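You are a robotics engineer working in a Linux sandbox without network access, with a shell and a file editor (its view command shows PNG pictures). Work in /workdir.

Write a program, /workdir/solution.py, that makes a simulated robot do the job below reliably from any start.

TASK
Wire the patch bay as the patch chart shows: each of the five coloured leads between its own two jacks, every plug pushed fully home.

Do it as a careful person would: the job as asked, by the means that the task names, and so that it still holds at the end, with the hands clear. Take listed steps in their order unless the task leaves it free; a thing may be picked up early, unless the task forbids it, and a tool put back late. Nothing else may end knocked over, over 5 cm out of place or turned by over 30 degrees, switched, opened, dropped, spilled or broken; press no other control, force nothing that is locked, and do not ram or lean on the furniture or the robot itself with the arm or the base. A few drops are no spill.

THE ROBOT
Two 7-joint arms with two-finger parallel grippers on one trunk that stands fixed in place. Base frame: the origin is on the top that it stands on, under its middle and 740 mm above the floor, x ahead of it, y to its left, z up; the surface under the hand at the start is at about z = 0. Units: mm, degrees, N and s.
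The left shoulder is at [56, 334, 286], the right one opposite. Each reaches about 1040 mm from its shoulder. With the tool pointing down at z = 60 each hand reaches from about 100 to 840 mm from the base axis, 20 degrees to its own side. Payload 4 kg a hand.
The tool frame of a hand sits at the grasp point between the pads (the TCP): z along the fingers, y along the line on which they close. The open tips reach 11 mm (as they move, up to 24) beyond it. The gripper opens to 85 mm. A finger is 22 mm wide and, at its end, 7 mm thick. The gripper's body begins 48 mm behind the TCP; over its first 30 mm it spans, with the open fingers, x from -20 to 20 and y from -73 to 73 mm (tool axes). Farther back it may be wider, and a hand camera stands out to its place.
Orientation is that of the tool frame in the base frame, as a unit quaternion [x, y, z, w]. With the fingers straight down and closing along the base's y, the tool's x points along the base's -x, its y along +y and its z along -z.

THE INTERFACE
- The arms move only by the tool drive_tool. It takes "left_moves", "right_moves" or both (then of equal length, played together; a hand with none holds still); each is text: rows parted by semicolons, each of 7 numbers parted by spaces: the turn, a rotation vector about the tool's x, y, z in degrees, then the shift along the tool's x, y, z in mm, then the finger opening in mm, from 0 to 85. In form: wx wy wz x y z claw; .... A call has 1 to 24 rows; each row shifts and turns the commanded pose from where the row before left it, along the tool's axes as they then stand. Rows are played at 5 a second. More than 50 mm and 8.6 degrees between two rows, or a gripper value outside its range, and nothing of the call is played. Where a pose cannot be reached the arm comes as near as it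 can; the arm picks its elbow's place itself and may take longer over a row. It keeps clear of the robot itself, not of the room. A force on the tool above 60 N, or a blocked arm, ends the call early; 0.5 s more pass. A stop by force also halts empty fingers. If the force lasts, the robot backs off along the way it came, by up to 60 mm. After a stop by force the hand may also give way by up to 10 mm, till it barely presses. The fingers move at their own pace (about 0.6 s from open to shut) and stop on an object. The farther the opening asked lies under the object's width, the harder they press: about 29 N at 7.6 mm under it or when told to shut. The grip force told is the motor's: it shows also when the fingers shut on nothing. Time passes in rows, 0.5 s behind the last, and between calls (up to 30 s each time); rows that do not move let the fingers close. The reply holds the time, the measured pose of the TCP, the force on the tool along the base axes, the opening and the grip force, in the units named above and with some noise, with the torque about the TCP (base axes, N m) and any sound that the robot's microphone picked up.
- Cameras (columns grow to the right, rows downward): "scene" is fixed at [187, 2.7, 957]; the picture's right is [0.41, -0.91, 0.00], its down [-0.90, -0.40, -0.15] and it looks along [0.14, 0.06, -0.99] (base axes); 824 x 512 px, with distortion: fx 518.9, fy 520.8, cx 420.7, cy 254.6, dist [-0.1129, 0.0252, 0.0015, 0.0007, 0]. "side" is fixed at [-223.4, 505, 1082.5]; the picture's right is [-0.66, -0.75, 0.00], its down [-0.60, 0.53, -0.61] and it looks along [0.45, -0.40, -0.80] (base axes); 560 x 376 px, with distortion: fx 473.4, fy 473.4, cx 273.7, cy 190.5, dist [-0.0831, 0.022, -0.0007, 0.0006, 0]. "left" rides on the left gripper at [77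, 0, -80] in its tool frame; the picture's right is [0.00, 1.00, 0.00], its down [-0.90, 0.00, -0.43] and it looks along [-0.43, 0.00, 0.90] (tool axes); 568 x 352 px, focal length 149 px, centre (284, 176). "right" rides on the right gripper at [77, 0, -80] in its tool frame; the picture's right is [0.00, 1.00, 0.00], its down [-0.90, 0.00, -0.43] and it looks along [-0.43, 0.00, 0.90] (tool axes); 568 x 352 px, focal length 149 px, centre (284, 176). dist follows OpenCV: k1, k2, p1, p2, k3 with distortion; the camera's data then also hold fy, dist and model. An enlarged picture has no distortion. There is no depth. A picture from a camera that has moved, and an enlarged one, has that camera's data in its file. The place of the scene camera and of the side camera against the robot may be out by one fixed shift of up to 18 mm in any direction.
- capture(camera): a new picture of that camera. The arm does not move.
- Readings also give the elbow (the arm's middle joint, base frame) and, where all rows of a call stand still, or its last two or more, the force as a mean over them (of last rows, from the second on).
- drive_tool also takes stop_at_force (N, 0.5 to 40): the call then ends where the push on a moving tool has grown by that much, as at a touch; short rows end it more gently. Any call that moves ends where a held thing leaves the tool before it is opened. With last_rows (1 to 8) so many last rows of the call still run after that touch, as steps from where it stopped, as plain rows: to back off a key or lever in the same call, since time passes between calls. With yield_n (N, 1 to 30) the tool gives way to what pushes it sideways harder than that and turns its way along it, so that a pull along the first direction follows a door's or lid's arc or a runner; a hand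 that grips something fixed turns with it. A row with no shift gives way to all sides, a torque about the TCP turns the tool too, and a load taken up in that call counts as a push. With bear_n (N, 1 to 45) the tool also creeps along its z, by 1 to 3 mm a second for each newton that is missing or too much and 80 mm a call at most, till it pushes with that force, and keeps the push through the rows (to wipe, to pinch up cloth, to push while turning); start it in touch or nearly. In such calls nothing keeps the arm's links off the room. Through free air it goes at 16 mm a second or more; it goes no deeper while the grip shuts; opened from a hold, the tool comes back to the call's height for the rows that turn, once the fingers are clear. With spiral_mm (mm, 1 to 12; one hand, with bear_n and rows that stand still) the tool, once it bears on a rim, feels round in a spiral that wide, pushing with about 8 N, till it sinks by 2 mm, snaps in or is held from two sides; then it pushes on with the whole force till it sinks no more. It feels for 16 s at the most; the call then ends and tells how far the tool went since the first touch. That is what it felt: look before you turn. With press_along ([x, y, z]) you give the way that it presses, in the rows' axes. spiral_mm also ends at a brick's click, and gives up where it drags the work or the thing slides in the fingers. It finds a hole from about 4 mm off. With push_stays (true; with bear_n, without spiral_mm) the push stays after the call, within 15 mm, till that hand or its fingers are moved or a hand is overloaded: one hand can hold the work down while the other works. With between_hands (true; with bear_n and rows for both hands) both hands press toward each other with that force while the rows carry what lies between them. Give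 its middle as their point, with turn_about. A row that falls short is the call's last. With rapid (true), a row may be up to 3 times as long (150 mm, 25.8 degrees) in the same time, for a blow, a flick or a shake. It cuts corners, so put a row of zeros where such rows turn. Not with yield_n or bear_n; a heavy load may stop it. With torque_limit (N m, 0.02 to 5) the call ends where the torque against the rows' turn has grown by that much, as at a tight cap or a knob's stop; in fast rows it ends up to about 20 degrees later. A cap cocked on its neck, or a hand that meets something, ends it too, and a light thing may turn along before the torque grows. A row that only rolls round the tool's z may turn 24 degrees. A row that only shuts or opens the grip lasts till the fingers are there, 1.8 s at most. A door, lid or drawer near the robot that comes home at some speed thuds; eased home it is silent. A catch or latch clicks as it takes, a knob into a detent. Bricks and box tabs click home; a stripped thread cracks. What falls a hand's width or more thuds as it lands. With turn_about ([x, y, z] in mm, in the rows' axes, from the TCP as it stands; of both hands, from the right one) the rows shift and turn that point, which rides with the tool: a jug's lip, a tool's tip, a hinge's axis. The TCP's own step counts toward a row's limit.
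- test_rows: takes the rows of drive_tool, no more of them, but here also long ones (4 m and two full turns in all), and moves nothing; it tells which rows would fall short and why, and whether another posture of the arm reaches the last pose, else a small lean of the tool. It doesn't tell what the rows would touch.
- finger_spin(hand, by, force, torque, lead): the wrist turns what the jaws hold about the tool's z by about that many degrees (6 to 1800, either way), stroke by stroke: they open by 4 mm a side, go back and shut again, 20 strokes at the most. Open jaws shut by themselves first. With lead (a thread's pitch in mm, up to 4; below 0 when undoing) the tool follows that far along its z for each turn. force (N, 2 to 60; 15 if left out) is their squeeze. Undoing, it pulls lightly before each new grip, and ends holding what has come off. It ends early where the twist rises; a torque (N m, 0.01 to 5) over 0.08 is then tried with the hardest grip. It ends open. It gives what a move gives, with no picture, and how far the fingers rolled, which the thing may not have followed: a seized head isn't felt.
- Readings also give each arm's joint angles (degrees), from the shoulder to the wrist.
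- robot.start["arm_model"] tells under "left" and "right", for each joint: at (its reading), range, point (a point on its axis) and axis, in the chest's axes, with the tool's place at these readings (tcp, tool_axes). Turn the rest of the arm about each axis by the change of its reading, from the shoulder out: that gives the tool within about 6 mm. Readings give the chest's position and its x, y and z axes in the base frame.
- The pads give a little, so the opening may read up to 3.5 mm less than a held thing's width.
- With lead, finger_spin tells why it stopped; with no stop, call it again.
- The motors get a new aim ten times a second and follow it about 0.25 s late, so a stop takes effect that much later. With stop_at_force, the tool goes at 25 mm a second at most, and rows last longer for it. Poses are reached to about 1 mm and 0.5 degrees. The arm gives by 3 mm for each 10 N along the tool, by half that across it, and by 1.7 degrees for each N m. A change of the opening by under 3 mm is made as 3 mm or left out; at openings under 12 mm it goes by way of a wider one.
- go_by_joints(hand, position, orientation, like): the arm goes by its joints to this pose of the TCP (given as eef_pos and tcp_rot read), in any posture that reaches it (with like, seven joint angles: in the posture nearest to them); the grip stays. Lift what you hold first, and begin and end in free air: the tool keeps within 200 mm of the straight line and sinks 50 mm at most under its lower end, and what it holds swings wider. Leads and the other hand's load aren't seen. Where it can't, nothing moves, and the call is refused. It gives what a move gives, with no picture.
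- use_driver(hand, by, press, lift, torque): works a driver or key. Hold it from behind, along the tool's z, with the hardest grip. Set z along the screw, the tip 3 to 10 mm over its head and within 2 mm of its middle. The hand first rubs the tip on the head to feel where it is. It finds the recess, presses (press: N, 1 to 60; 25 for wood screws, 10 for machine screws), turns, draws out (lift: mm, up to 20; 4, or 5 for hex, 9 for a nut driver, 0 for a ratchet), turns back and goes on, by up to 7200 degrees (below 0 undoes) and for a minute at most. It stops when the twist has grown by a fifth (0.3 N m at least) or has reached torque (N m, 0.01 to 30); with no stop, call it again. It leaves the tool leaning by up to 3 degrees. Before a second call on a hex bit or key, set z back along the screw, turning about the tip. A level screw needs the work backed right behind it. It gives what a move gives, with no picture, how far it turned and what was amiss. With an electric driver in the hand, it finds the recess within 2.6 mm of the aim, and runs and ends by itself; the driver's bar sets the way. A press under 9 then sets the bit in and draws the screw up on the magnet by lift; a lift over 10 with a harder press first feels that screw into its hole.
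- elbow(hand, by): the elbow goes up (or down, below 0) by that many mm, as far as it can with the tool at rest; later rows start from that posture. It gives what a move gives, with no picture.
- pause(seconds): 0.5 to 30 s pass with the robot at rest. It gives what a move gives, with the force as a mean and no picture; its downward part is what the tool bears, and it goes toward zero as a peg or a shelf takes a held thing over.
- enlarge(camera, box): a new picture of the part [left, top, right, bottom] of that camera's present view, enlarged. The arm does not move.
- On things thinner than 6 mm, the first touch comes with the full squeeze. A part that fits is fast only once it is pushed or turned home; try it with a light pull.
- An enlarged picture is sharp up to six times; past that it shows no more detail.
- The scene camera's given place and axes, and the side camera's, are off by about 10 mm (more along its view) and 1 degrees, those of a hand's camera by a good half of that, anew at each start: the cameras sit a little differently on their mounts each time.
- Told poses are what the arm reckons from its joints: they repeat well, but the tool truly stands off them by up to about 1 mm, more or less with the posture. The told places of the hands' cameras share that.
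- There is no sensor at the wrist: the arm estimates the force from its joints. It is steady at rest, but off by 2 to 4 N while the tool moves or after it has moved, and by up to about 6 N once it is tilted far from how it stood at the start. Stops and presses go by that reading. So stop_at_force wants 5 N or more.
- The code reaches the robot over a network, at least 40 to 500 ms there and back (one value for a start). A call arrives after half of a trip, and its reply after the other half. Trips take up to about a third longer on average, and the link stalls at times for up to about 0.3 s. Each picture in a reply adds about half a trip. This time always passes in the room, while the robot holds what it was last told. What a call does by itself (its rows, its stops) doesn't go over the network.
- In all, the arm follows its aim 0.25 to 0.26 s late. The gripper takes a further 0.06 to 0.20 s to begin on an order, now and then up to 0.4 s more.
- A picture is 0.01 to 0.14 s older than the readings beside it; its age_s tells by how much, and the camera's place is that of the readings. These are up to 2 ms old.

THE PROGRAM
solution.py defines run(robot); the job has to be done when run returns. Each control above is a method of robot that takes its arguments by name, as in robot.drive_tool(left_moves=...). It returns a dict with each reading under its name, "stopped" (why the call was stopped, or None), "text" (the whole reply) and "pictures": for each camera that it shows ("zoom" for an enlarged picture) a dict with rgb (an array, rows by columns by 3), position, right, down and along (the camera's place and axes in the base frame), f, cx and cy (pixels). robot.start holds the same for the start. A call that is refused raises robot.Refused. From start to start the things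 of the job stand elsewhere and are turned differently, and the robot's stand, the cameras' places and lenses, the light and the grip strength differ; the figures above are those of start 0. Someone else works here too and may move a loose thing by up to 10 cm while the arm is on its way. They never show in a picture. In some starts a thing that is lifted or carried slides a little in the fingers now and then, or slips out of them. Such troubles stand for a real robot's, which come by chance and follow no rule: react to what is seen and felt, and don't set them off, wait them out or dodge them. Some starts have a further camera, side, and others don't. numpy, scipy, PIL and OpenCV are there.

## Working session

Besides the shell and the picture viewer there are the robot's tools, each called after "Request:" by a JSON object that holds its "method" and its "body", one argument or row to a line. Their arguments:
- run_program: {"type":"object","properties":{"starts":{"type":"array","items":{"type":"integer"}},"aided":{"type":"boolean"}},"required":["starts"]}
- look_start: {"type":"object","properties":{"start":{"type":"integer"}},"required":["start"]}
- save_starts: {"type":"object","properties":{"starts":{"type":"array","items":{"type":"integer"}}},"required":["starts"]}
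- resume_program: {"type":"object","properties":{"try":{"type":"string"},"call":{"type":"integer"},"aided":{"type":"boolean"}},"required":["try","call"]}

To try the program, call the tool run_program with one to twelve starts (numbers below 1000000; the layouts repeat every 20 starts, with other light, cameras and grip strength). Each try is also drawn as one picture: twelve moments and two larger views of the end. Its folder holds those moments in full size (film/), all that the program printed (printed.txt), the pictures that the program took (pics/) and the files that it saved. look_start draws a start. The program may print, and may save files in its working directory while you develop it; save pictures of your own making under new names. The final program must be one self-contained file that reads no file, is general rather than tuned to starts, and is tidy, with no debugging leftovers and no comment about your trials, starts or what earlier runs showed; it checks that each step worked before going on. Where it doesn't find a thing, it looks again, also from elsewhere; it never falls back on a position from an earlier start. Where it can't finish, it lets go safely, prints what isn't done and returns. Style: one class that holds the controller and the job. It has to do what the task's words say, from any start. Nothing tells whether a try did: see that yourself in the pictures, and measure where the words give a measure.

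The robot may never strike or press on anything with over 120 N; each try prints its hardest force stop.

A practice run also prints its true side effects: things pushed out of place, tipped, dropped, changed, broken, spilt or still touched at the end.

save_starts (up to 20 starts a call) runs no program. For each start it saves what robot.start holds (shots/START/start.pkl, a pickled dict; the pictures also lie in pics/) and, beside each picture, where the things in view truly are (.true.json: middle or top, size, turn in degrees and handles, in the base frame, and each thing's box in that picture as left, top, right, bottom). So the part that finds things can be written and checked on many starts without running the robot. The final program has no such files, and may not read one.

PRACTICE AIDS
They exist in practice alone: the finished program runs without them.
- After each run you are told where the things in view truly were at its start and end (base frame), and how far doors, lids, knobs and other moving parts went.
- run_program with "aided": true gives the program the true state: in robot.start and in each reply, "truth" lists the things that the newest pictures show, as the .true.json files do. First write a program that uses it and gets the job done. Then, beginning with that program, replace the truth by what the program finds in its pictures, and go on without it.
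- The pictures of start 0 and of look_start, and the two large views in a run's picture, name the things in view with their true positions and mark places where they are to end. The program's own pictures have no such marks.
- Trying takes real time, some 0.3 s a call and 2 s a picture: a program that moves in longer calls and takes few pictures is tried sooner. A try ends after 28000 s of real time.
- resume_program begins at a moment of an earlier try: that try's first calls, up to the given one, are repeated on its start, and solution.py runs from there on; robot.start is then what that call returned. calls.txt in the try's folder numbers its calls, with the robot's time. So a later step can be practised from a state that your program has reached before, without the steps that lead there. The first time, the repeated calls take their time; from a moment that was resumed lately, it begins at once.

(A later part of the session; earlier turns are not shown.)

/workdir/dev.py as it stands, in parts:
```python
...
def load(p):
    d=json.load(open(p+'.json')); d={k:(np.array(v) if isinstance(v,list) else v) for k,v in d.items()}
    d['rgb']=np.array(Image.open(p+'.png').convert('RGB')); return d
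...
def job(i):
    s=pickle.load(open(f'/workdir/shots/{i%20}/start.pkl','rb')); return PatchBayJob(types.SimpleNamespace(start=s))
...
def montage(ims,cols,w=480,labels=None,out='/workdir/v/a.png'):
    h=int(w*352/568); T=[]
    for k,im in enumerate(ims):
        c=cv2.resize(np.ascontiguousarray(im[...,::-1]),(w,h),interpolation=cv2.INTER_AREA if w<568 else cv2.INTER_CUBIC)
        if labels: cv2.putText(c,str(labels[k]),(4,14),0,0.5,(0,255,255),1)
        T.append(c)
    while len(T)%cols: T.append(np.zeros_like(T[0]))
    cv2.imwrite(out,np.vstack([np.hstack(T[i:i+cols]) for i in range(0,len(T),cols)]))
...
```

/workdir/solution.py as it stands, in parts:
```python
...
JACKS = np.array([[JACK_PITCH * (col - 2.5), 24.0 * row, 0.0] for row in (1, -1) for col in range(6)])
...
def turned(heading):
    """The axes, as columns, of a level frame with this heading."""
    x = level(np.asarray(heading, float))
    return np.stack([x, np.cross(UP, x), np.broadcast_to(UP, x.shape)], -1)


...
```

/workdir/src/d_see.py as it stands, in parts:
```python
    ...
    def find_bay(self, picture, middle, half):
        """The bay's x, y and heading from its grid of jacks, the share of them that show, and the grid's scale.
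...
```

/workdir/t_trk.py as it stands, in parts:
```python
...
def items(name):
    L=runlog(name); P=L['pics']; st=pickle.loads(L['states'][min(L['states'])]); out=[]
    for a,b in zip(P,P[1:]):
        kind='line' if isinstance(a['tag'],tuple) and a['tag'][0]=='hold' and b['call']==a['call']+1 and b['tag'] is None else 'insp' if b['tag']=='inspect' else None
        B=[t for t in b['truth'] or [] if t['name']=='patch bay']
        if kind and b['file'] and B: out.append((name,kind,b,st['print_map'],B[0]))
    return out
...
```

View /workdir/runs/052_start150/film.png

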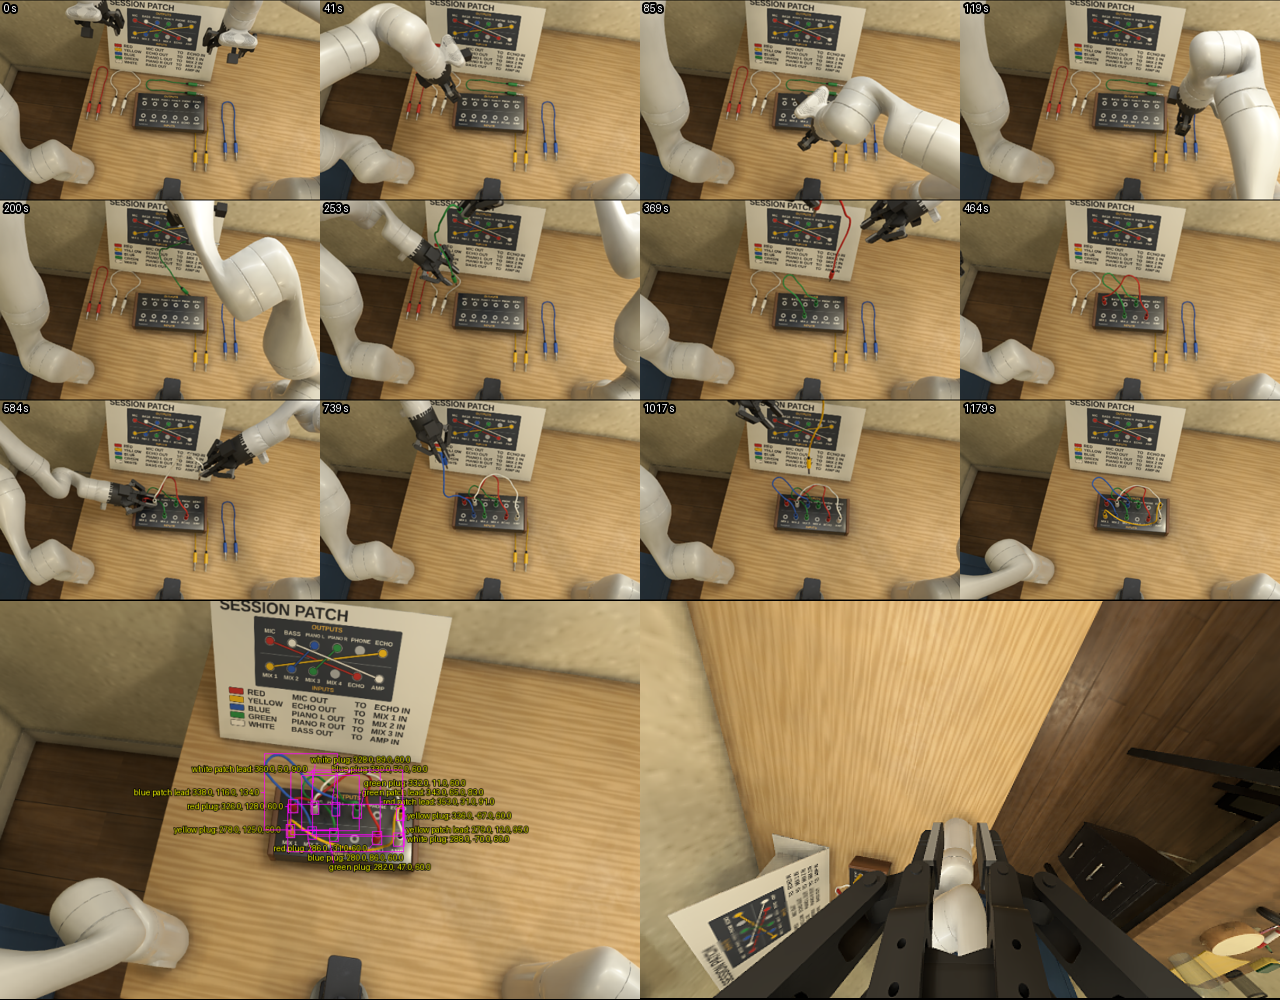

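```bash
cd /workdir; cat > chk.py <<'EOF'
import numpy as np, pickle, glob, json, sys
from scipy.optimize import least_squares
import solution as S
from PIL import Image
E={141:"319 225 456 313;330 164 420 344;406 253 394 314;369 284 381 223;431 283 294 195",
145:"499 391 356 312;464 424 364 250;437 396 445 335;410 368 418 307;472 363 329 283",
147:"476 275 326 212;327 150 446 312;416 287 417 225;387 200 386 262;447 250 296 187",
149:"271 129 220 -26;267 -66 223 130;269 51 222 91;269 12 222 52;270 90 219 -65",
150:"326 128 286 -31;336 -67 278 125;280 86 330 50;282 47 332 11;328 89 288 -70",
151:"496 396 350 323;355 261 463 430;440 342 435 404;407 377 412 315;468 369 322 296",
152:"247 -20 290 137;296 -58 242 135;292 59 243 96;293 20 244 58;248 -60 291 98",
154:"229 -19 255 142;208 135 282 -51;213 97 266 65;271 26 218 58;260 103 234 -58",
156:"272 -29 291 133;244 124 326 -59;251 86 305 56;312 18 258 47;279 -68 298 94",
160:"279 -22 332 132;284 134 326 -63;330 54 283 94;328 15 282 56;278 -62 331 93",
168:"470 291 322 223;438 327 325 161;412 239 409 301;383 213 380 275;293 197 441 265",
177:"250 33 288 192;301 -3 240 189;242 150 293 114;245 111 296 75;291 153 253 -6"}
W=[[0,10],[5,6],[2,7],[3,8],[1,11]]
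for n,t in E.items():
    P=np.array([[float(x) for x in s.split()] for s in t.split(';')]).reshape(5,2,2)
    def res(b):
        J=(S.JACKS@S.turned(b[2]).T)[:,:2]+b[:2]
        return np.concatenate([min(((P[k]-J[w]).ravel(),(P[k][::-1]-J[w]).ravel()),key=lambda r:r@r) for k,w in enumerate(W)])
    b=min((least_squares(res,np.r_[P.mean((0,1)),h]) for h in (-90,-130)),key=lambda r:r.cost)
    print(n,'end bay',b.x.round(1),'worst miss %.1f mm'%np.abs(b.fun).max())
EOF
python chk.py; cat dev.py | head -40; ls runs/052_start177/pics | head -8
```

```text
141 end bay [ 375.   253.8 -130.2] worst miss 0.5 mm
145 end bay [ 414.   337.3 -133.7] worst miss 0.4 mm
147 end bay [ 386.4  231.  -140.1] worst miss 0.6 mm
149 end bay [245.   32.  -91.1] worst miss 0.6 mm
150 end bay [307.  29. -87.] worst miss 0.4 mm
151 end bay [ 409.2  345.9 -136.3] worst miss 0.6 mm
152 end bay [268.8  38.7 -88.2] worst miss 0.6 mm
154 end bay [244.7  42.1 -82.1] worst miss 0.5 mm
156 end bay [285.   32.5 -79.6] worst miss 0.4 mm
160 end bay [305.1  35.3 -91.8] worst miss 0.6 mm
168 end bay [ 381.5  244.  -138.2] worst miss 0.2 mm
177 end bay [270.4  93.  -86.2] worst miss 0.6 mm
import pickle,json,glob,time,sys,types,os
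src=''.join(open(f).read() for f in sorted(glob.glob('/workdir/src/[a-y]_*.py')))
exec(compile(src,'solution','exec'))
from PIL import Image
def load(p):
    d=json.load(open(p+'.json')); d={k:(np.array(v) if isinstance(v,list) else v) for k,v in d.items()}
    d['rgb']=np.array(Image.open(p+'.png').convert('RGB')); return d
def truth(i):
    th={}
    for f in sorted(glob.glob(f'/workdir/shots/{i}/pics/*.true.json')):
        for t in json.load(open(f))['things']: th[(t['name'],tuple(t['centre']))]=t
    return list(th.values())
def job(i):
    s=pickle.load(open(f'/workdir/shots/{i%20}/start.pkl','rb')); return PatchBayJob(types.SimpleNamespace(start=s))
np.set_printoptions(precision=2,suppress=True,linewidth=160)
def runlog(name):
    d=glob.glob(f'/workdir/runs/{name}*')[0] if not os.path.isdir(f'/workdir/runs/{name}') else f'/workdir/runs/{name}'
    L=pickle.load(open(d+'/log.pkl','rb')); fs=sorted(glob.glob(d+'/pics/*_zoom.png'),key=lambda f:int(os.path.basename(f).split('_')[0]))
    for p in L['pics']: p['file']=fs[p['zoom']-1] if p['zoom']<=len(fs) else None
    return L
def rgb(p):
    if p['rgb'] is None: p['rgb']=np.array(Image.open(p['file']).convert('RGB'))
    return p
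def montage(ims,cols,w=480,labels=None,out='/workdir/v/a.png'):
    h=int(w*352/568); T=[]
    for k,im in enumerate(ims):
        c=cv2.resize(np.ascontiguousarray(im[...,::-1]),(w,h),interpolation=cv2.INTER_AREA if w<568 else cv2.INTER_CUBIC)
        if labels: cv2.putText(c,str(labels[k]),(4,14),0,0.5,(0,255,255),1)
        T.append(c)
    while len(T)%cols: T.append(np.zeros_like(T[0]))
    cv2.imwrite(out,np.vstack([np.hstack(T[i:i+cols]) for i in range(0,len(T),cols)]))
def show(name,calls,cols=4,w=480):
    P=[p for p in runlog(name)['pics'] if p['call'] in calls and p['file']]
    montage([rgb(p)['rgb'] for p in P],cols,w,[p['call'] for p in P])
000_left.json
000_left.png
000_right.json
000_right.png
000_scene.json
000_scene.png
000_side.json
000_side.png
```

```bash
cd /workdir; cat > chk2.py <<'EOF'
from dev import *
END={141:[375,253.8,-130.2],145:[414,337.3,-133.7],147:[386.4,231,-140.1],149:[245,32,-91.1],150:[307,29,-87],151:[409.2,345.9,-136.3],152:[268.8,38.7,-88.2],154:[244.7,42.1,-82.1],156:[285,32.5,-79.6],160:[305.1,35.3,-91.8],168:[381.5,244,-138.2],177:[270.4,93,-86.2]}
ims=[];lab=[]
for n,e in END.items():
    d=f'runs/052_start{n}'; J=job(n); p=load(d+'/pics/000_scene')
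    fs=sorted(glob.glob(d+'/film/*.png')); a,b=(np.array(Image.open(f).convert('RGB')) for f in (fs[0],fs[-1]))
    s=J.find_bay(p,(380,0),(280,620))
    if a.shape==p['rgb'].shape:
        t=J.find_bay(dict(p,rgb=b),e[:2],(40,40))
    else: t=None
    print(n,a.shape,p['rgb'].shape,'start seen',s[0].round(),'%.2f'%s[1],'true end',e,'apart %.0f mm %.0f deg'%(np.linalg.norm(s[0][:2]-e[:2]),e[2]-s[0][2]))
    ims.append(((a.astype(int)+b)//2).astype(np.uint8));lab.append(n)
montage(ims,3,560,lab)
EOF
python chk2.py
```

```text
141 (400, 640, 3) (512, 824, 3) start seen [ 354.  255. -130.] 0.92 true end [375, 253.8, -130.2] apart 21 mm -1 deg
145 (400, 640, 3) (512, 824, 3) start seen [ 408.  342. -132.] 0.94 true end [414, 337.3, -133.7] apart 7 mm -1 deg
147 (400, 640, 3) (512, 824, 3) start seen [ 401.  230. -140.] 0.93 true end [386.4, 231, -140.1] apart 15 mm -0 deg
149 (400, 640, 3) (512, 824, 3) start seen [248.  16. -92.] 0.94 true end [245, 32, -91.1] apart 16 mm 1 deg
150 (400, 640, 3) (512, 824, 3) start seen [305.  30. -86.] 0.95 true end [307, 29, -87] apart 2 mm -1 deg
151 (400, 640, 3) (512, 824, 3) start seen [ 430.  346. -137.] 0.95 true end [409.2, 345.9, -136.3] apart 20 mm 1 deg
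152 (400, 640, 3) (512, 824, 3) start seen [276.  44. -89.] 0.94 true end [268.8, 38.7, -88.2] apart 9 mm 1 deg
154 (400, 640, 3) (512, 824, 3) start seen [248.  40. -82.] 0.91 true end [244.7, 42.1, -82.1] apart 4 mm -1 deg
156 (400, 640, 3) (512, 824, 3) start seen [298.  42. -88.] 0.93 true end [285, 32.5, -79.6] apart 16 mm 8 deg
160 (400, 640, 3) (512, 824, 3) start seen [275.  15. -90.] 0.84 true end [305.1, 35.3, -91.8] apart 36 mm -1 deg
168 (400, 640, 3) (512, 824, 3) start seen [ 404.  254. -140.] 0.94 true end [381.5, 244, -138.2] apart 24 mm 2 deg
177 (400, 640, 3) (512, 824, 3) start seen [278.  96. -89.] 0.94 true end [270.4, 93, -86.2] apart 8 mm 3 deg
```

View /workdir/v/a.png

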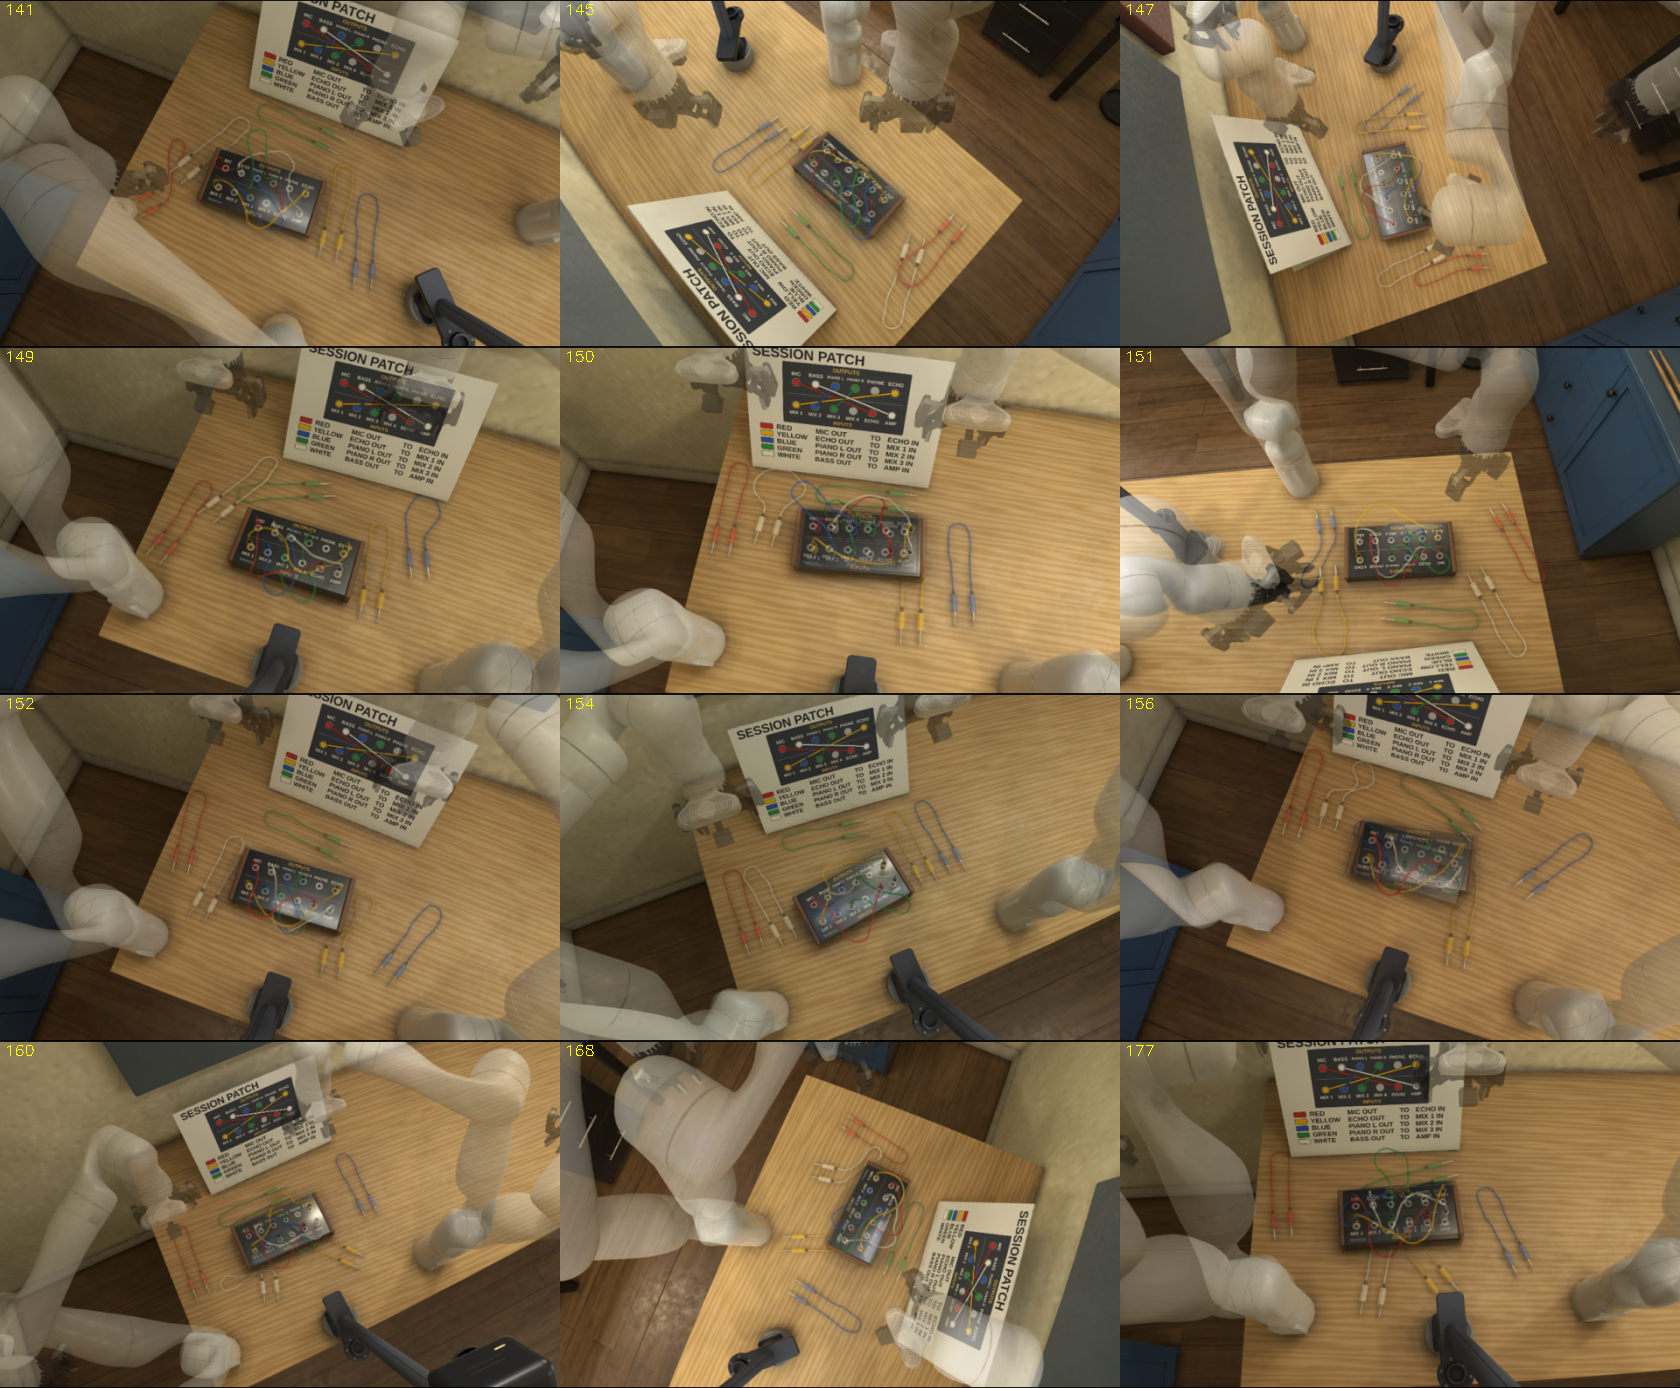

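```bash
cd /workdir; sed -n '1,6p;100,104p' runs/052_start177/calls.txt | cut -c1-260; for d in runs/052_*; do echo $d $(grep -c -i -E "thud|pop|crack" $d/calls.txt) $(grep -c -i "snap" $d/calls.txt) $(grep -c -i -E "left the tool|slip|refus" $d/calls.txt) pauses $(grep -c pause $d/calls.txt); done; cmp solution.py runs/052_start177/solution.py && echo same
```

```text
1 17.9 s go_by_joints
2 18.8 s drive_tool
3 23.0 s drive_tool
4 23.2 s enlarge
5 28.7 s drive_tool
6 28.8 s enlarge
100 333.3 s drive_tool
101 333.5 s enlarge
102 334.7 s enlarge
103 337.6 s drive_tool
104 339.8 s drive_tool
runs/052_start141 0 0 0 pauses 5
runs/052_start145 0 0 0 pauses 8
runs/052_start147 0 0 0 pauses 5
runs/052_start149 0 0 0 pauses 5
runs/052_start150 0 0 0 pauses 8
runs/052_start151 0 0 0 pauses 10
runs/052_start152 0 0 0 pauses 5
runs/052_start154 0 0 0 pauses 5
runs/052_start156 0 0 0 pauses 6
runs/052_start160 0 0 0 pauses 11
runs/052_start168 0 0 0 pauses 8
runs/052_start177 0 0 0 pauses 16
same
```

Request:
{"method": "run_program", "body": {
  "starts": [142,143,144,146,153,155,158,159,170,173,176,180],
  "aided": false
}}

```text
start 142: the program ran to its end; ended at 1217 s after 411 calls; force stops 0; side effects: none; picture: runs/053_start142/film.png
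truly, at the start (base frame, mm): red patch lead middle [501.0, 413.0, 3.0]; red plug middle [461.0, 528.0, 7.0], turned -151.0 degrees; red plug middle [426.0, 509.0, 7.0], turned -151.0 degrees; yellow patch lead middle [273.0, 65.0, 3.0]; yellow plug middle [221.0, 176.0, 7.0], turned -145.0 degrees; yellow plug middle [188.0, 153.0, 7.0], turned -145.0 degrees; blue patch lead middle [305.0, -80.0, 3.0]; blue plug middle [243.0, 24.0, 7.0], turned -140.0 degrees; blue plug middle [212.0, -2.0, 7.0], turned -140.0 degrees; green patch lead middle [558.0, 191.0, 3.0]; green plug middle [438.0, 166.0, 7.0], turned -69.0 degrees; green plug middle [453.0, 129.0, 7.0], turned -69.0 degrees; white patch lead middle [333.0, 339.0, 25.0]; white plug middle [339.0, 435.0, 7.0], turned -146.0 degrees; white plug middle [313.0, 419.0, 7.0], turned -128.0 degrees; patch bay middle [373.0, 272.0, 27.0], turned -134.0 degrees
truly, at the end (base frame, mm): red patch lead middle [410.0, 248.0, 107.0]; red plug middle [458.0, 326.0, 60.0], turned -176.0 degrees; red plug middle [315.0, 246.0, 60.0], turned 24.0 degrees; yellow patch lead middle [362.0, 282.0, 160.0]; yellow plug middle [423.0, 359.0, 60.0], turned -85.0 degrees; yellow plug middle [323.0, 185.0, 60.0], turned 12.0 degrees; blue patch lead middle [340.0, 294.0, 105.0]; blue plug middle [404.0, 269.0, 60.0], turned 37.0 degrees; blue plug middle [396.0, 331.0, 60.0], turned 144.0 degrees; green patch lead middle [401.0, 246.0, 80.0]; green plug middle [369.0, 303.0, 60.0], turned -167.0 degrees; green plug middle [377.0, 241.0, 60.0], turned 43.0 degrees; white patch lead middle [388.0, 280.0, 86.0]; white plug middle [288.0, 218.0, 60.0], turned -142.0 degrees; white plug middle [431.0, 298.0, 60.0], turned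 46.0 degrees

start 143: the program ran to its end; ended at 1108 s after 352 calls; force stops 0; side effects: none; picture: runs/053_start143/film.png
truly, at the start (base frame, mm): red patch lead middle [367.0, 328.0, 3.0]; red plug middle [245.0, 336.0, 7.0], turned -84.0 degrees; red plug middle [249.0, 296.0, 7.0], turned -84.0 degrees; yellow patch lead middle [367.0, -161.0, 3.0]; yellow plug middle [248.0, -136.0, 7.0], turned -93.0 degrees; yellow plug middle [246.0, -175.0, 7.0], turned -93.0 degrees; blue patch lead middle [259.0, -231.0, 3.0]; blue plug middle [144.0, -191.0, 7.0], turned -100.0 degrees; blue plug middle [137.0, -231.0, 7.0], turned -100.0 degrees; green patch lead middle [414.0, 123.0, 3.0]; green plug middle [370.0, 9.0, 7.0], turned -11.0 degrees; green plug middle [410.0, 1.0, 7.0], turned -11.0 degrees; white patch lead middle [321.0, 249.0, 3.0]; white plug middle [200.0, 257.0, 7.0], turned -84.0 degrees; white plug middle [204.0, 217.0, 7.0], turned -84.0 degrees; patch chart middle [586.0, 68.0, 133.0], turned -91.0 degrees
truly, at the end (base frame, mm): red patch lead middle [256.0, 53.0, 150.0]; red plug middle [250.0, 143.0, 60.0], turned 143.0 degrees; red plug middle [222.0, -18.0, 60.0], turned -66.0 degrees; yellow patch lead middle [269.0, 62.0, 86.0]; yellow plug middle [202.0, 137.0, 60.0], turned -153.0 degrees; yellow plug middle [274.0, -51.0, 60.0], turned 26.0 degrees; blue patch lead middle [185.0, 72.0, 81.0]; blue plug middle [259.0, 65.0, 60.0], turned 28.0 degrees; blue plug middle [207.0, 98.0, 60.0], turned -173.0 degrees; green patch lead middle [206.0, 90.0, 116.0]; green plug middle [212.0, 59.0, 60.0], turned -75.0 degrees; green plug middle [264.0, 27.0, 60.0], turned 103.0 degrees; white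 patch lead middle [233.0, 19.0, 167.0]; white plug middle [254.0, 104.0, 60.0], turned 105.0 degrees; white plug middle [226.0, -57.0, 60.0], turned -95.0 degrees

start 144: the program ran to its end; ended at 1179 s after 369 calls; force stops 0; side effects: none; picture: runs/053_start144/film.png
truly, at the start (base frame, mm): red patch lead middle [295.0, 377.0, 2.0]; red plug middle [177.0, 345.0, 7.0], turned -64.0 degrees; red plug middle [194.0, 309.0, 7.0], turned -64.0 degrees; yellow patch lead middle [356.0, -155.0, 3.0]; yellow plug middle [235.0, -141.0, 7.0], turned -87.0 degrees; yellow plug middle [237.0, -181.0, 7.0], turned -87.0 degrees; blue patch lead middle [398.0, -231.0, 3.0]; blue plug middle [277.0, -216.0, 7.0], turned -88.0 degrees; blue plug middle [279.0, -256.0, 7.0], turned -88.0 degrees; green patch lead middle [372.0, 120.0, 3.0]; green plug middle [394.0, -1.0, 7.0], turned 25.0 degrees; green plug middle [430.0, 16.0, 7.0], turned 25.0 degrees; white patch lead middle [434.0, 251.0, 3.0]; white plug middle [333.0, 267.0, 7.0], turned -75.0 degrees; white plug middle [343.0, 228.0, 7.0], turned -75.0 degrees; patch chart middle [572.0, 73.0, 133.0], turned -90.0 degrees
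truly, at the end (base frame, mm): red patch lead middle [210.0, 87.0, 83.0]; red plug middle [215.0, -5.0, 60.0], turned 3.0 degrees; red plug middle [285.0, 142.0, 60.0], turned 149.0 degrees; yellow patch lead middle [257.0, 54.0, 159.0]; yellow plug middle [238.0, 150.0, 60.0], turned -108.0 degrees; yellow plug middle [257.0, -51.0, 60.0], turned 36.0 degrees; blue patch lead middle [284.0, 50.0, 89.0]; blue plug middle [274.0, 65.0, 60.0], turned 148.0 degrees; blue plug middle [232.0, 111.0, 60.0], turned -106.0 degrees; green patch lead middle [288.0, 62.0, 102.0]; green plug middle [226.0, 72.0, 60.0], turned 151.0 degrees; green plug middle [268.0, 27.0, 60.0], turned 24.0 degrees; white patch lead middle [197.0, 45.0, 106.0]; white plug middle [209.0, -44.0, 60.0], turned -89.0 degrees; white plug middle [279.0, 104.0, 60.0], turned 171.0 degrees

start 146: the program ran to its end; ended at 1059 s after 373 calls; force stops 0; side effects: none; picture: runs/053_start146/film.png
truly, at the start (base frame, mm): red patch lead middle [358.0, 310.0, 3.0]; red plug middle [243.0, 353.0, 7.0], turned -101.0 degrees; red plug middle [236.0, 314.0, 7.0], turned -101.0 degrees; yellow patch lead middle [229.0, -5.0, 3.0]; yellow plug middle [108.0, -23.0, 7.0], turned -72.0 degrees; yellow plug middle [121.0, -61.0, 7.0], turned -72.0 degrees; blue patch lead middle [351.0, -140.0, 3.0]; blue plug middle [230.0, -128.0, 7.0], turned -86.0 degrees; blue plug middle [233.0, -168.0, 7.0], turned -86.0 degrees; green patch lead middle [403.0, 100.0, 3.0]; green plug middle [408.0, -22.0, 7.0], turned 12.0 degrees; green plug middle [447.0, -13.0, 7.0], turned 12.0 degrees; white patch lead middle [247.0, 179.0, 3.0]; white plug middle [129.0, 146.0, 7.0],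 turned -65.0 degrees; white plug middle [146.0, 110.0, 7.0], turned -65.0 degrees; patch chart middle [587.0, 138.0, 133.0], turned -88.0 degrees
truly, at the end (base frame, mm): red patch lead middle [257.0, 69.0, 125.0]; red plug middle [286.0, -22.0, 60.0], turned -19.0 degrees; red plug middle [330.0, 135.0, 60.0], turned 148.0 degrees; yellow patch lead middle [280.0, 25.0, 156.0]; yellow plug middle [335.0, -60.0, 60.0], turned 29.0 degrees; yellow plug middle [283.0, 134.0, 60.0], turned 161.0 degrees; blue patch lead middle [264.0, 32.0, 119.0]; blue plug middle [332.0, 57.0, 60.0], turned 32.0 degrees; blue plug middle [283.0, 95.0, 60.0], turned 163.0 degrees; green patch lead middle [289.0, 77.0, 122.0]; green plug middle [284.0, 56.0, 60.0], turned -129.0 degrees; green plug middle [333.0, 18.0, 60.0], turned 42.0 degrees; white patch lead middle [263.0, 51.0, 126.0]; white plug middle [287.0, -61.0, 60.0], turned 19.0 degrees; white plug middle [331.0, 96.0, 60.0], turned 96.0 degrees

start 153: the program ran to its end; ended at 1633 s after 490 calls; force stops 0; side effects: none; picture: runs/053_start153/film.png
truly, at the start (base frame, mm): red patch lead middle [520.0, 455.0, 3.0]; red plug middle [450.0, 553.0, 7.0], turned -140.0 degrees; red plug middle [419.0, 527.0, 7.0], turned -140.0 degrees; yellow patch lead middle [237.0, 192.0, 3.0]; yellow plug middle [209.0, 310.0, 7.0], turned -158.0 degrees; yellow plug middle [172.0, 295.0, 7.0], turned -158.0 degrees; blue patch lead middle [204.0, -1.0, 3.0]; blue plug middle [164.0, 114.0, 7.0], turned -151.0 degrees; blue plug middle [129.0, 95.0, 7.0], turned -152.0 degrees; green patch lead middle [514.0, 168.0, 3.0]; green plug middle [408.0, 108.0, 7.0], turned -51.0 degrees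; green plug middle [433.0, 77.0, 7.0], turned -51.0 degrees; white patch lead middle [573.0, 352.0, 3.0]; white plug middle [487.0, 439.0, 7.0], turned -126.0 degrees; white plug middle [464.0, 406.0, 7.0], turned -126.0 degrees; patch chart middle [628.0, 80.0, 133.0], turned -136.0 degrees
truly, at the end (base frame, mm): red patch lead middle [422.0, 260.0, 90.0]; red plug middle [321.0, 227.0, 60.0], turned 172.0 degrees; red plug middle [465.0, 304.0, 60.0], turned 7.0 degrees; yellow patch lead middle [350.0, 277.0, 129.0]; yellow plug middle [431.0, 337.0, 60.0], turned -166.0 degrees; yellow plug middle [328.0, 165.0, 60.0], turned -172.0 degrees; blue patch lead middle [355.0, 291.0, 118.0]; blue plug middle [410.0, 248.0, 60.0], turned -73.0 degrees; blue plug middle [404.0, 310.0, 60.0], turned 104.0 degrees; green patch lead middle [322.0, 245.0, 118.0]; green plug middle [383.0, 220.0, 60.0], turned 24.0 degrees; green plug middle [376.0, 282.0, 60.0], turned 172.0 degrees; white patch lead middle [391.0, 203.0, 92.0]; white plug middle [438.0, 276.0, 60.0], turned -149.0 degrees; white plug middle [294.0, 199.0, 60.0], turned 12.0 degrees

start 155: the program ran to its end; ended at 1285 s after 462 calls; force stops 0; side effects: none; picture: runs/053_start155/film.png
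truly, at the start (base frame, mm): red patch lead middle [526.0, 452.0, 3.0]; red plug middle [436.0, 529.0, 7.0], turned -129.0 degrees; red plug middle [411.0, 498.0, 7.0], turned -129.0 degrees; yellow patch lead middle [352.0, 9.0, 3.0]; yellow plug middle [271.0, 101.0, 7.0], turned -129.0 degrees; yellow plug middle [246.0, 70.0, 7.0], turned -129.0 degrees; blue patch lead middle [176.0, 18.0, 3.0]; blue plug middle [137.0, 133.0, 7.0], turned -151.0 degrees; blue plug middle [102.0, 114.0, 7.0], turned -152.0 degrees; green patch lead middle [527.0, 195.0, 5.0]; green plug middle [431.0, 123.0, 7.0], turned -42.0 degrees; green plug middle [457.0, 93.0, 7.0], turned -43.0 degrees; white patch lead middle [538.0, 319.0, 5.0]; white plug middle [499.0, 436.0, 7.0], turned -153.0 degrees; white plug middle [469.0, 417.0, 7.0], turned -154.0 degrees; patch chart middle [607.0, 12.0, 133.0], turned -134.0 degrees
truly, at the end (base frame, mm): red patch lead middle [386.0, 262.0, 93.0]; red plug middle [431.0, 340.0, 60.0], turned -178.0 degrees; red plug middle [303.0, 238.0, 60.0], turned 32.0 degrees; yellow patch lead middle [314.0, 285.0, 111.0]; yellow plug middle [321.0, 179.0, 60.0], turned 73.0 degrees; yellow plug middle [392.0, 367.0, 60.0], turned -174.0 degrees; blue patch lead middle [320.0, 287.0, 111.0]; blue plug middle [387.0, 276.0, 60.0], turned 49.0 degrees; blue plug middle [370.0, 335.0, 60.0], turned -155.0 degrees; green patch lead middle [403.0, 265.0, 77.0]; green plug middle [348.0, 303.0, 60.0], turned -179.0 degrees; green plug middle [365.0, 243.0, 60.0], turned -11.0 degrees; white patch lead middle [362.0, 229.0, 106.0]; white plug middle [281.0, 206.0, 60.0], turned -168.0 degrees; white plug middle [409.0, 308.0, 60.0], turned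 -51.0 degrees

start 158: the program ran to its end; ended at 1158 s after 366 calls; force stops 0; side effects: none; picture: runs/053_start158/film.png
truly, at the start (base frame, mm): red patch lead middle [451.0, 294.0, 3.0]; red plug middle [337.0, 337.0, 7.0], turned -101.0 degrees; red plug middle [329.0, 298.0, 7.0], turned -101.0 degrees; yellow patch lead middle [389.0, -172.0, 3.0]; yellow plug middle [271.0, -140.0, 7.0], turned -96.0 degrees; yellow plug middle [267.0, -179.0, 7.0], turned -96.0 degrees; blue patch lead middle [267.0, -271.0, 3.0]; blue plug middle [170.0, -198.0, 7.0], turned -117.0 degrees; blue plug middle [151.0, -234.0, 7.0], turned -117.0 degrees; green patch lead middle [478.0, 74.0, 3.0]; green plug middle [444.0, -43.0, 7.0], turned -7.0 degrees; green plug middle [484.0, -48.0, 7.0], turned -7.0 degrees; white patch lead middle [274.0, 220.0, 3.0]; white plug middle [168.0, 279.0, 7.0], turned -109.0 degrees; white plug middle [154.0, 241.0, 7.0], turned -110.0 degrees; patch chart middle [629.0, -14.0, 133.0], turned -91.0 degrees
truly, at the end (base frame, mm): red patch lead middle [222.0, 71.0, 103.0]; red plug middle [224.0, -7.0, 60.0], turned -9.0 degrees; red plug middle [311.0, 131.0, 60.0], turned 167.0 degrees; yellow patch lead middle [217.0, 45.0, 112.0]; yellow plug middle [260.0, -57.0, 60.0], turned 29.0 degrees; yellow plug middle [264.0, 144.0, 60.0], turned -138.0 degrees; blue patch lead middle [300.0, 119.0, 91.0]; blue plug middle [254.0, 106.0, 60.0], turned 165.0 degrees; blue plug middle [291.0, 56.0, 60.0], turned 63.0 degrees; green patch lead middle [205.0, 26.0, 109.0]; green plug middle [280.0, 18.0, 60.0], turned 27.0 degrees; green plug middle [244.0, 69.0, 60.0], turned 174.0 degrees;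 white patch lead middle [209.0, 46.0, 105.0]; white plug middle [214.0, -44.0, 60.0], turned 49.0 degrees; white plug middle [301.0, 94.0, 60.0], turned -148.0 degrees

start 159: the program ran to its end; ended at 1050 s after 344 calls; force stops 0; side effects: none; picture: runs/053_start159/film.png
truly, at the start (base frame, mm): red patch lead middle [348.0, 322.0, 3.0]; red plug middle [228.0, 344.0, 7.0], turned -91.0 degrees; red plug middle [227.0, 304.0, 7.0], turned -91.0 degrees; yellow patch lead middle [219.0, -132.0, 3.0]; yellow plug middle [114.0, -70.0, 7.0], turned -111.0 degrees; yellow plug middle [99.0, -107.0, 7.0], turned -111.0 degrees; blue patch lead middle [245.0, -217.0, 3.0]; blue plug middle [127.0, -186.0, 7.0], turned -96.0 degrees; blue plug middle [123.0, -225.0, 7.0], turned -96.0 degrees; green patch lead middle [385.0, 155.0, 3.0]; green plug middle [366.0, 35.0, 7.0], turned 1.0 degrees; green plug middle [406.0, 35.0, 7.0], turned 1.0 degrees; white patch lead middle [180.0, 189.0, 3.0]; white plug middle [64.0, 186.0, 7.0], turned -90.0 degrees; white plug middle [64.0, 146.0, 7.0], turned -90.0 degrees; patch chart middle [568.0, -1.0, 133.0], turned -94.0 degrees
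truly, at the end (base frame, mm): red patch lead middle [223.0, 67.0, 112.0]; red plug middle [245.0, -18.0, 60.0], turned -17.0 degrees; red plug middle [295.0, 137.0, 60.0], turned 151.0 degrees; yellow patch lead middle [221.0, 27.0, 122.0]; yellow plug middle [293.0, -57.0, 60.0], turned -3.0 degrees; yellow plug middle [247.0, 138.0, 60.0], turned 162.0 degrees; blue patch lead middle [226.0, 37.0, 117.0]; blue plug middle [294.0, 60.0, 60.0], turned 76.0 degrees; blue plug middle [247.0, 100.0, 60.0], turned -129.0 degrees; green patch lead middle [217.0, 26.0, 96.0]; green plug middle [293.0, 21.0, 60.0], turned -45.0 degrees; green plug middle [246.0, 60.0, 60.0], turned 117.0 degrees; white patch lead middle [218.0, 36.0, 118.0]; white plug middle [245.0, -57.0, 60.0], turned 31.0 degrees; white plug middle [295.0, 99.0, 60.0], turned -136.0 degrees

start 170: the program ran to its end; ended at 1506 s after 509 calls; force stops 0; side effects: none; picture: runs/053_start170/film.png
truly, at the start (base frame, mm): red patch lead middle [408.0, 343.0, 3.0]; red plug middle [287.0, 359.0, 7.0], turned -88.0 degrees; red plug middle [288.0, 319.0, 7.0], turned -88.0 degrees; yellow patch lead middle [273.0, -88.0, 3.0]; yellow plug middle [152.0, -74.0, 7.0], turned -87.0 degrees; yellow plug middle [154.0, -114.0, 7.0], turned -87.0 degrees; blue patch lead middle [324.0, -189.0, 3.0]; blue plug middle [203.0, -182.0, 7.0], turned -84.0 degrees; blue plug middle [207.0, -222.0, 7.0], turned -84.0 degrees; green patch lead middle [431.0, 74.0, 3.0]; green plug middle [411.0, -47.0, 7.0], turned 0.0 degrees; green plug middle [451.0, -47.0, 7.0], turned 0.0 degrees; white patch lead middle [427.0, 240.0, 3.0]; white plug middle [324.0, 264.0, 7.0], turned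 -94.0 degrees; white plug middle [320.0, 224.0, 7.0], turned -94.0 degrees; patch chart middle [573.0, 102.0, 133.0], turned -90.0 degrees
truly, at the end (base frame, mm): red patch lead middle [372.0, -36.0, 101.0]; red plug middle [339.0, 39.0, 60.0], turned -178.0 degrees; red plug middle [342.0, -124.0, 60.0], turned -22.0 degrees; yellow patch lead middle [364.0, -75.0, 106.0]; yellow plug middle [399.0, -146.0, 60.0], turned -35.0 degrees; yellow plug middle [293.0, 24.0, 60.0], turned -22.0 degrees; blue patch lead middle [355.0, 32.0, 105.0]; blue plug middle [305.0, -13.0, 60.0], turned -68.0 degrees; blue plug middle [364.0, -35.0, 60.0], turned 38.0 degrees; green patch lead middle [353.0, -17.0, 84.0]; green plug middle [318.0, -50.0, 60.0], turned -123.0 degrees; green plug middle [375.0, -72.0, 60.0], turned 53.0 degrees; white patch lead middle [398.0, -71.0, 81.0]; white plug middle [351.0, 2.0, 61.0], turned -166.0 degrees; white plug middle [354.0, -161.0, 60.0], turned 43.0 degrees

start 173: the program ran to its end; ended at 954 s after 347 calls; force stops 0; side effects: none; picture: runs/053_start173/film.png
truly, at the start (base frame, mm): red patch lead middle [520.0, 455.0, 3.0]; red plug middle [450.0, 553.0, 7.0], turned -140.0 degrees; red plug middle [419.0, 527.0, 7.0], turned -140.0 degrees; yellow patch lead middle [237.0, 192.0, 3.0]; yellow plug middle [209.0, 310.0, 7.0], turned -158.0 degrees; yellow plug middle [172.0, 295.0, 7.0], turned -158.0 degrees; blue patch lead middle [204.0, -1.0, 3.0]; blue plug middle [164.0, 114.0, 7.0], turned -151.0 degrees; blue plug middle [129.0, 95.0, 7.0], turned -152.0 degrees; green patch lead middle [514.0, 168.0, 3.0]; green plug middle [408.0, 108.0, 7.0], turned -51.0 degrees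; green plug middle [433.0, 77.0, 7.0], turned -51.0 degrees; white patch lead middle [573.0, 352.0, 3.0]; white plug middle [487.0, 439.0, 7.0], turned -126.0 degrees; white plug middle [464.0, 406.0, 7.0], turned -126.0 degrees; patch bay middle [383.0, 243.0, 27.0], turned -131.0 degrees
truly, at the end (base frame, mm): red patch lead middle [422.0, 259.0, 90.0]; red plug middle [321.0, 227.0, 60.0], turned 169.0 degrees; red plug middle [465.0, 304.0, 60.0], turned 6.0 degrees; yellow patch lead middle [392.0, 222.0, 148.0]; yellow plug middle [328.0, 165.0, 60.0], turned -37.0 degrees; yellow plug middle [431.0, 337.0, 60.0], turned 175.0 degrees; blue patch lead middle [347.0, 270.0, 113.0]; blue plug middle [410.0, 248.0, 60.0], turned 33.0 degrees; blue plug middle [404.0, 310.0, 60.0], turned -146.0 degrees; green patch lead middle [321.0, 236.0, 116.0]; green plug middle [383.0, 220.0, 60.0], turned 24.0 degrees; green plug middle [376.0, 282.0, 60.0], turned 175.0 degrees; white patch lead middle [392.0, 200.0, 100.0]; white plug middle [438.0, 276.0, 60.0], turned -152.0 degrees; white plug middle [294.0, 199.0, 60.0], turned 14.0 degrees

start 176: the program ran to its end; ended at 258 s after 89 calls; force stops 0; side effects: none; picture: runs/053_start176/film.png
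truly, at the start (base frame, mm): red patch lead middle [402.0, 354.0, 3.0]; red plug middle [280.0, 361.0, 7.0], turned -84.0 degrees; red plug middle [285.0, 321.0, 7.0], turned -84.0 degrees; yellow patch lead middle [233.0, -109.0, 3.0]; yellow plug middle [111.0, -107.0, 7.0], turned -81.0 degrees; yellow plug middle [117.0, -147.0, 7.0], turned -82.0 degrees; blue patch lead middle [416.0, -313.0, 3.0]; blue plug middle [328.0, -229.0, 7.0], turned -125.0 degrees; blue plug middle [306.0, -261.0, 7.0], turned -125.0 degrees; green patch lead middle [453.0, 53.0, 3.0]; green plug middle [388.0, -47.0, 7.0], turned -30.0 degrees; green plug middle [423.0, -67.0, 7.0], turned -30.0 degrees; white patch lead middle [426.0, 237.0, 3.0]; white plug middle [324.0, 282.0, 7.0], turned -83.0 degrees; white plug middle [329.0, 242.0, 7.0], turned -83.0 degrees; patch chart middle [585.0, 111.0, 133.0], turned -89.0 degrees
truly, at the end (base frame, mm): red patch lead middle [402.0, 354.0, 3.0]; red plug middle [280.0, 361.0, 7.0], turned -84.0 degrees; red plug middle [285.0, 321.0, 7.0], turned -84.0 degrees; yellow patch lead middle [233.0, -109.0, 3.0]; yellow plug middle [111.0, -107.0, 7.0], turned -81.0 degrees; yellow plug middle [117.0, -147.0, 7.0], turned -82.0 degrees; blue patch lead middle [416.0, -313.0, 3.0]; blue plug middle [328.0, -229.0, 7.0], turned -125.0 degrees; blue plug middle [306.0, -261.0, 7.0], turned -125.0 degrees; green patch lead middle [453.0, 53.0, 3.0]; green plug middle [388.0, -47.0, 7.0], turned -30.0 degrees; green plug middle [423.0, -67.0, 7.0], turned -30.0 degrees; white patch lead middle [426.0, 237.0, 3.0]; white plug middle [324.0, 282.0, 7.0], turned -83.0 degrees; white plug middle [329.0, 242.0, 7.0], turned -83.0 degrees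; patch bay middle [268.0, 38.0, 27.0], turned -88.0 degrees
Not done: the bay or the chart could not be made out.

start 180: the program ran to its end; ended at 1196 s after 401 calls; force stops 0; side effects: none; picture: runs/053_start180/film.png
truly, at the start (base frame, mm): red patch lead middle [388.0, 320.0, 3.0]; red plug middle [269.0, 342.0, 7.0], turned -91.0 degrees; red plug middle [268.0, 302.0, 7.0], turned -91.0 degrees; yellow patch lead middle [241.0, -40.0, 3.0]; yellow plug middle [135.0, -101.0, 7.0], turned -51.0 degrees; yellow plug middle [161.0, -132.0, 7.0], turned -52.0 degrees; blue patch lead middle [389.0, -238.0, 3.0]; blue plug middle [269.0, -214.0, 7.0], turned -92.0 degrees; blue plug middle [268.0, -254.0, 7.0], turned -92.0 degrees; green patch lead middle [419.0, 118.0, 3.0]; green plug middle [399.0, -2.0, 7.0], turned 0.0 degrees; green plug middle [439.0, -2.0, 7.0], turned 0.0 degrees; white patch lead middle [228.0, 190.0, 3.0]; white plug middle [172.0, 159.0, 7.0], turned -108.0 degrees; white plug middle [159.0, 121.0, 7.0], turned -108.0 degrees; patch chart middle [609.0, -27.0, 133.0], turned -89.0 degrees
truly, at the end (base frame, mm): red patch lead middle [249.0, 61.0, 113.0]; red plug middle [277.0, -25.0, 60.0], turned 30.0 degrees; red plug middle [327.0, 131.0, 60.0], turned 165.0 degrees; yellow patch lead middle [330.0, 36.0, 147.0]; yellow plug middle [279.0, 131.0, 60.0], turned -116.0 degrees; yellow plug middle [325.0, -64.0, 60.0], turned -78.0 degrees; blue patch lead middle [325.0, 104.0, 105.0]; blue plug middle [278.0, 92.0, 60.0], turned -90.0 degrees; blue plug middle [326.0, 53.0, 60.0], turned 108.0 degrees; green patch lead middle [247.0, 20.0, 100.0]; green plug middle [325.0,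 14.0, 60.0], turned -49.0 degrees; green plug middle [278.0, 53.0, 60.0], turned 118.0 degrees; white patch lead middle [328.0, -10.0, 92.0]; white plug middle [326.0, 92.0, 60.0], turned 145.0 degrees; white plug middle [277.0, -64.0, 60.0], turned 161.0 degrees
```

```bash
cd /workdir; awk '{printf "%s:%s ", $1, substr($4,1,3)}' runs/053_start176/calls.txt; echo; ls runs/053_start176/pics | grep zoom | tr '\n' ' '; python - <<'EOF'
from dev import *
fs=sorted(glob.glob('runs/053_start176/pics/*_zoom.png'),key=lambda f:int(os.path.basename(f).split('_')[0]))
montage([np.array(Image.open(f).convert('RGB')) for f in fs],6,300,[os.path.basename(f)[:3] for f in fs])
print(open(fs[0][:-4]+'.json').read())
EOF
```

```text
1:dri 2:dri 3:enl 4:dri 5:enl 6:dri 7:enl 8:dri 9:enl 10:dri 11:dri 12:enl 13:dri 14:go_ 15:dri 16:enl 17:dri 18:enl 19:dri 20:enl 21:dri 22:enl 23:dri 24:dri 25:enl 26:dri 27:go_ 28:go_ 29:dri 30:go_ 31:dri 32:enl 33:dri 34:enl 35:dri 36:enl 37:dri 38:dri 39:enl 40:dri 41:dri 42:enl 43:dri 44:enl 45:dri 46:enl 47:dri 48:dri 49:enl 50:dri 51:dri 52:enl 53:dri 54:dri 55:enl 56:dri 57:enl 58:dri 59:dri 60:enl 61:dri 62:enl 63:dri 64:enl 65:dri 66:enl 67:dri 68:dri 69:enl 70:dri 71:dri 72:enl 73:dri 74:go_ 75:dri 76:enl 77:dri 78:enl 79:dri 80:enl 81:dri 82:dri 83:enl 84:dri 85:enl 86:dri 87:enl 88:dri 89:enl 
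004_zoom.json 004_zoom.png 007_zoom.json 007_zoom.png 010_zoom.json 010_zoom.png 012_zoom.json 012_zoom.png 016_zoom.json 016_zoom.png 021_zoom.json 021_zoom.png 024_zoom.json 024_zoom.png 026_zoom.json 026_zoom.png 029_zoom.json 029_zoom.png 033_zoom.json 033_zoom.png 042_zoom.json 042_zoom.png 045_zoom.json 045_zoom.png 048_zoom.json 048_zoom.png 052_zoom.json 052_zoom.png 056_zoom.json 056_zoom.png 059_zoom.json 059_zoom.png 061_zoom.json 061_zoom.png 065_zoom.json 065_zoom.png 069_zoom.json 069_zoom.png 073_zoom.json 073_zoom.png 075_zoom.json 075_zoom.png 079_zoom.json 079_zoom.png 081_zoom.json 081_zoom.png 084_zoom.json 084_zoom.png 086_zoom.json 086_zoom.png 090_zoom.json 090_zoom.png 094_zoom.json 094_zoom.png 098_zoom.json 098_zoom.png 101_zoom.json 101_zoom.png 103_zoom.json 103_zoom.png 107_zoom.json 107_zoom.png 109_zoom.json 109_zoom.png 112_zoom.json 112_zoom.png 114_zoom.json 114_zoom.png {"position": [261.8, 43.2, 343.4], "right": [-0.3834, 0.9236, 0.0018], "down": [0.8338, 0.3453, 0.4308], "along": [0.3972, 0.1667, -0.9025], "f": 375.6, "cx": 287.8, "cy": 369.1, "age_s": 0.099}
```

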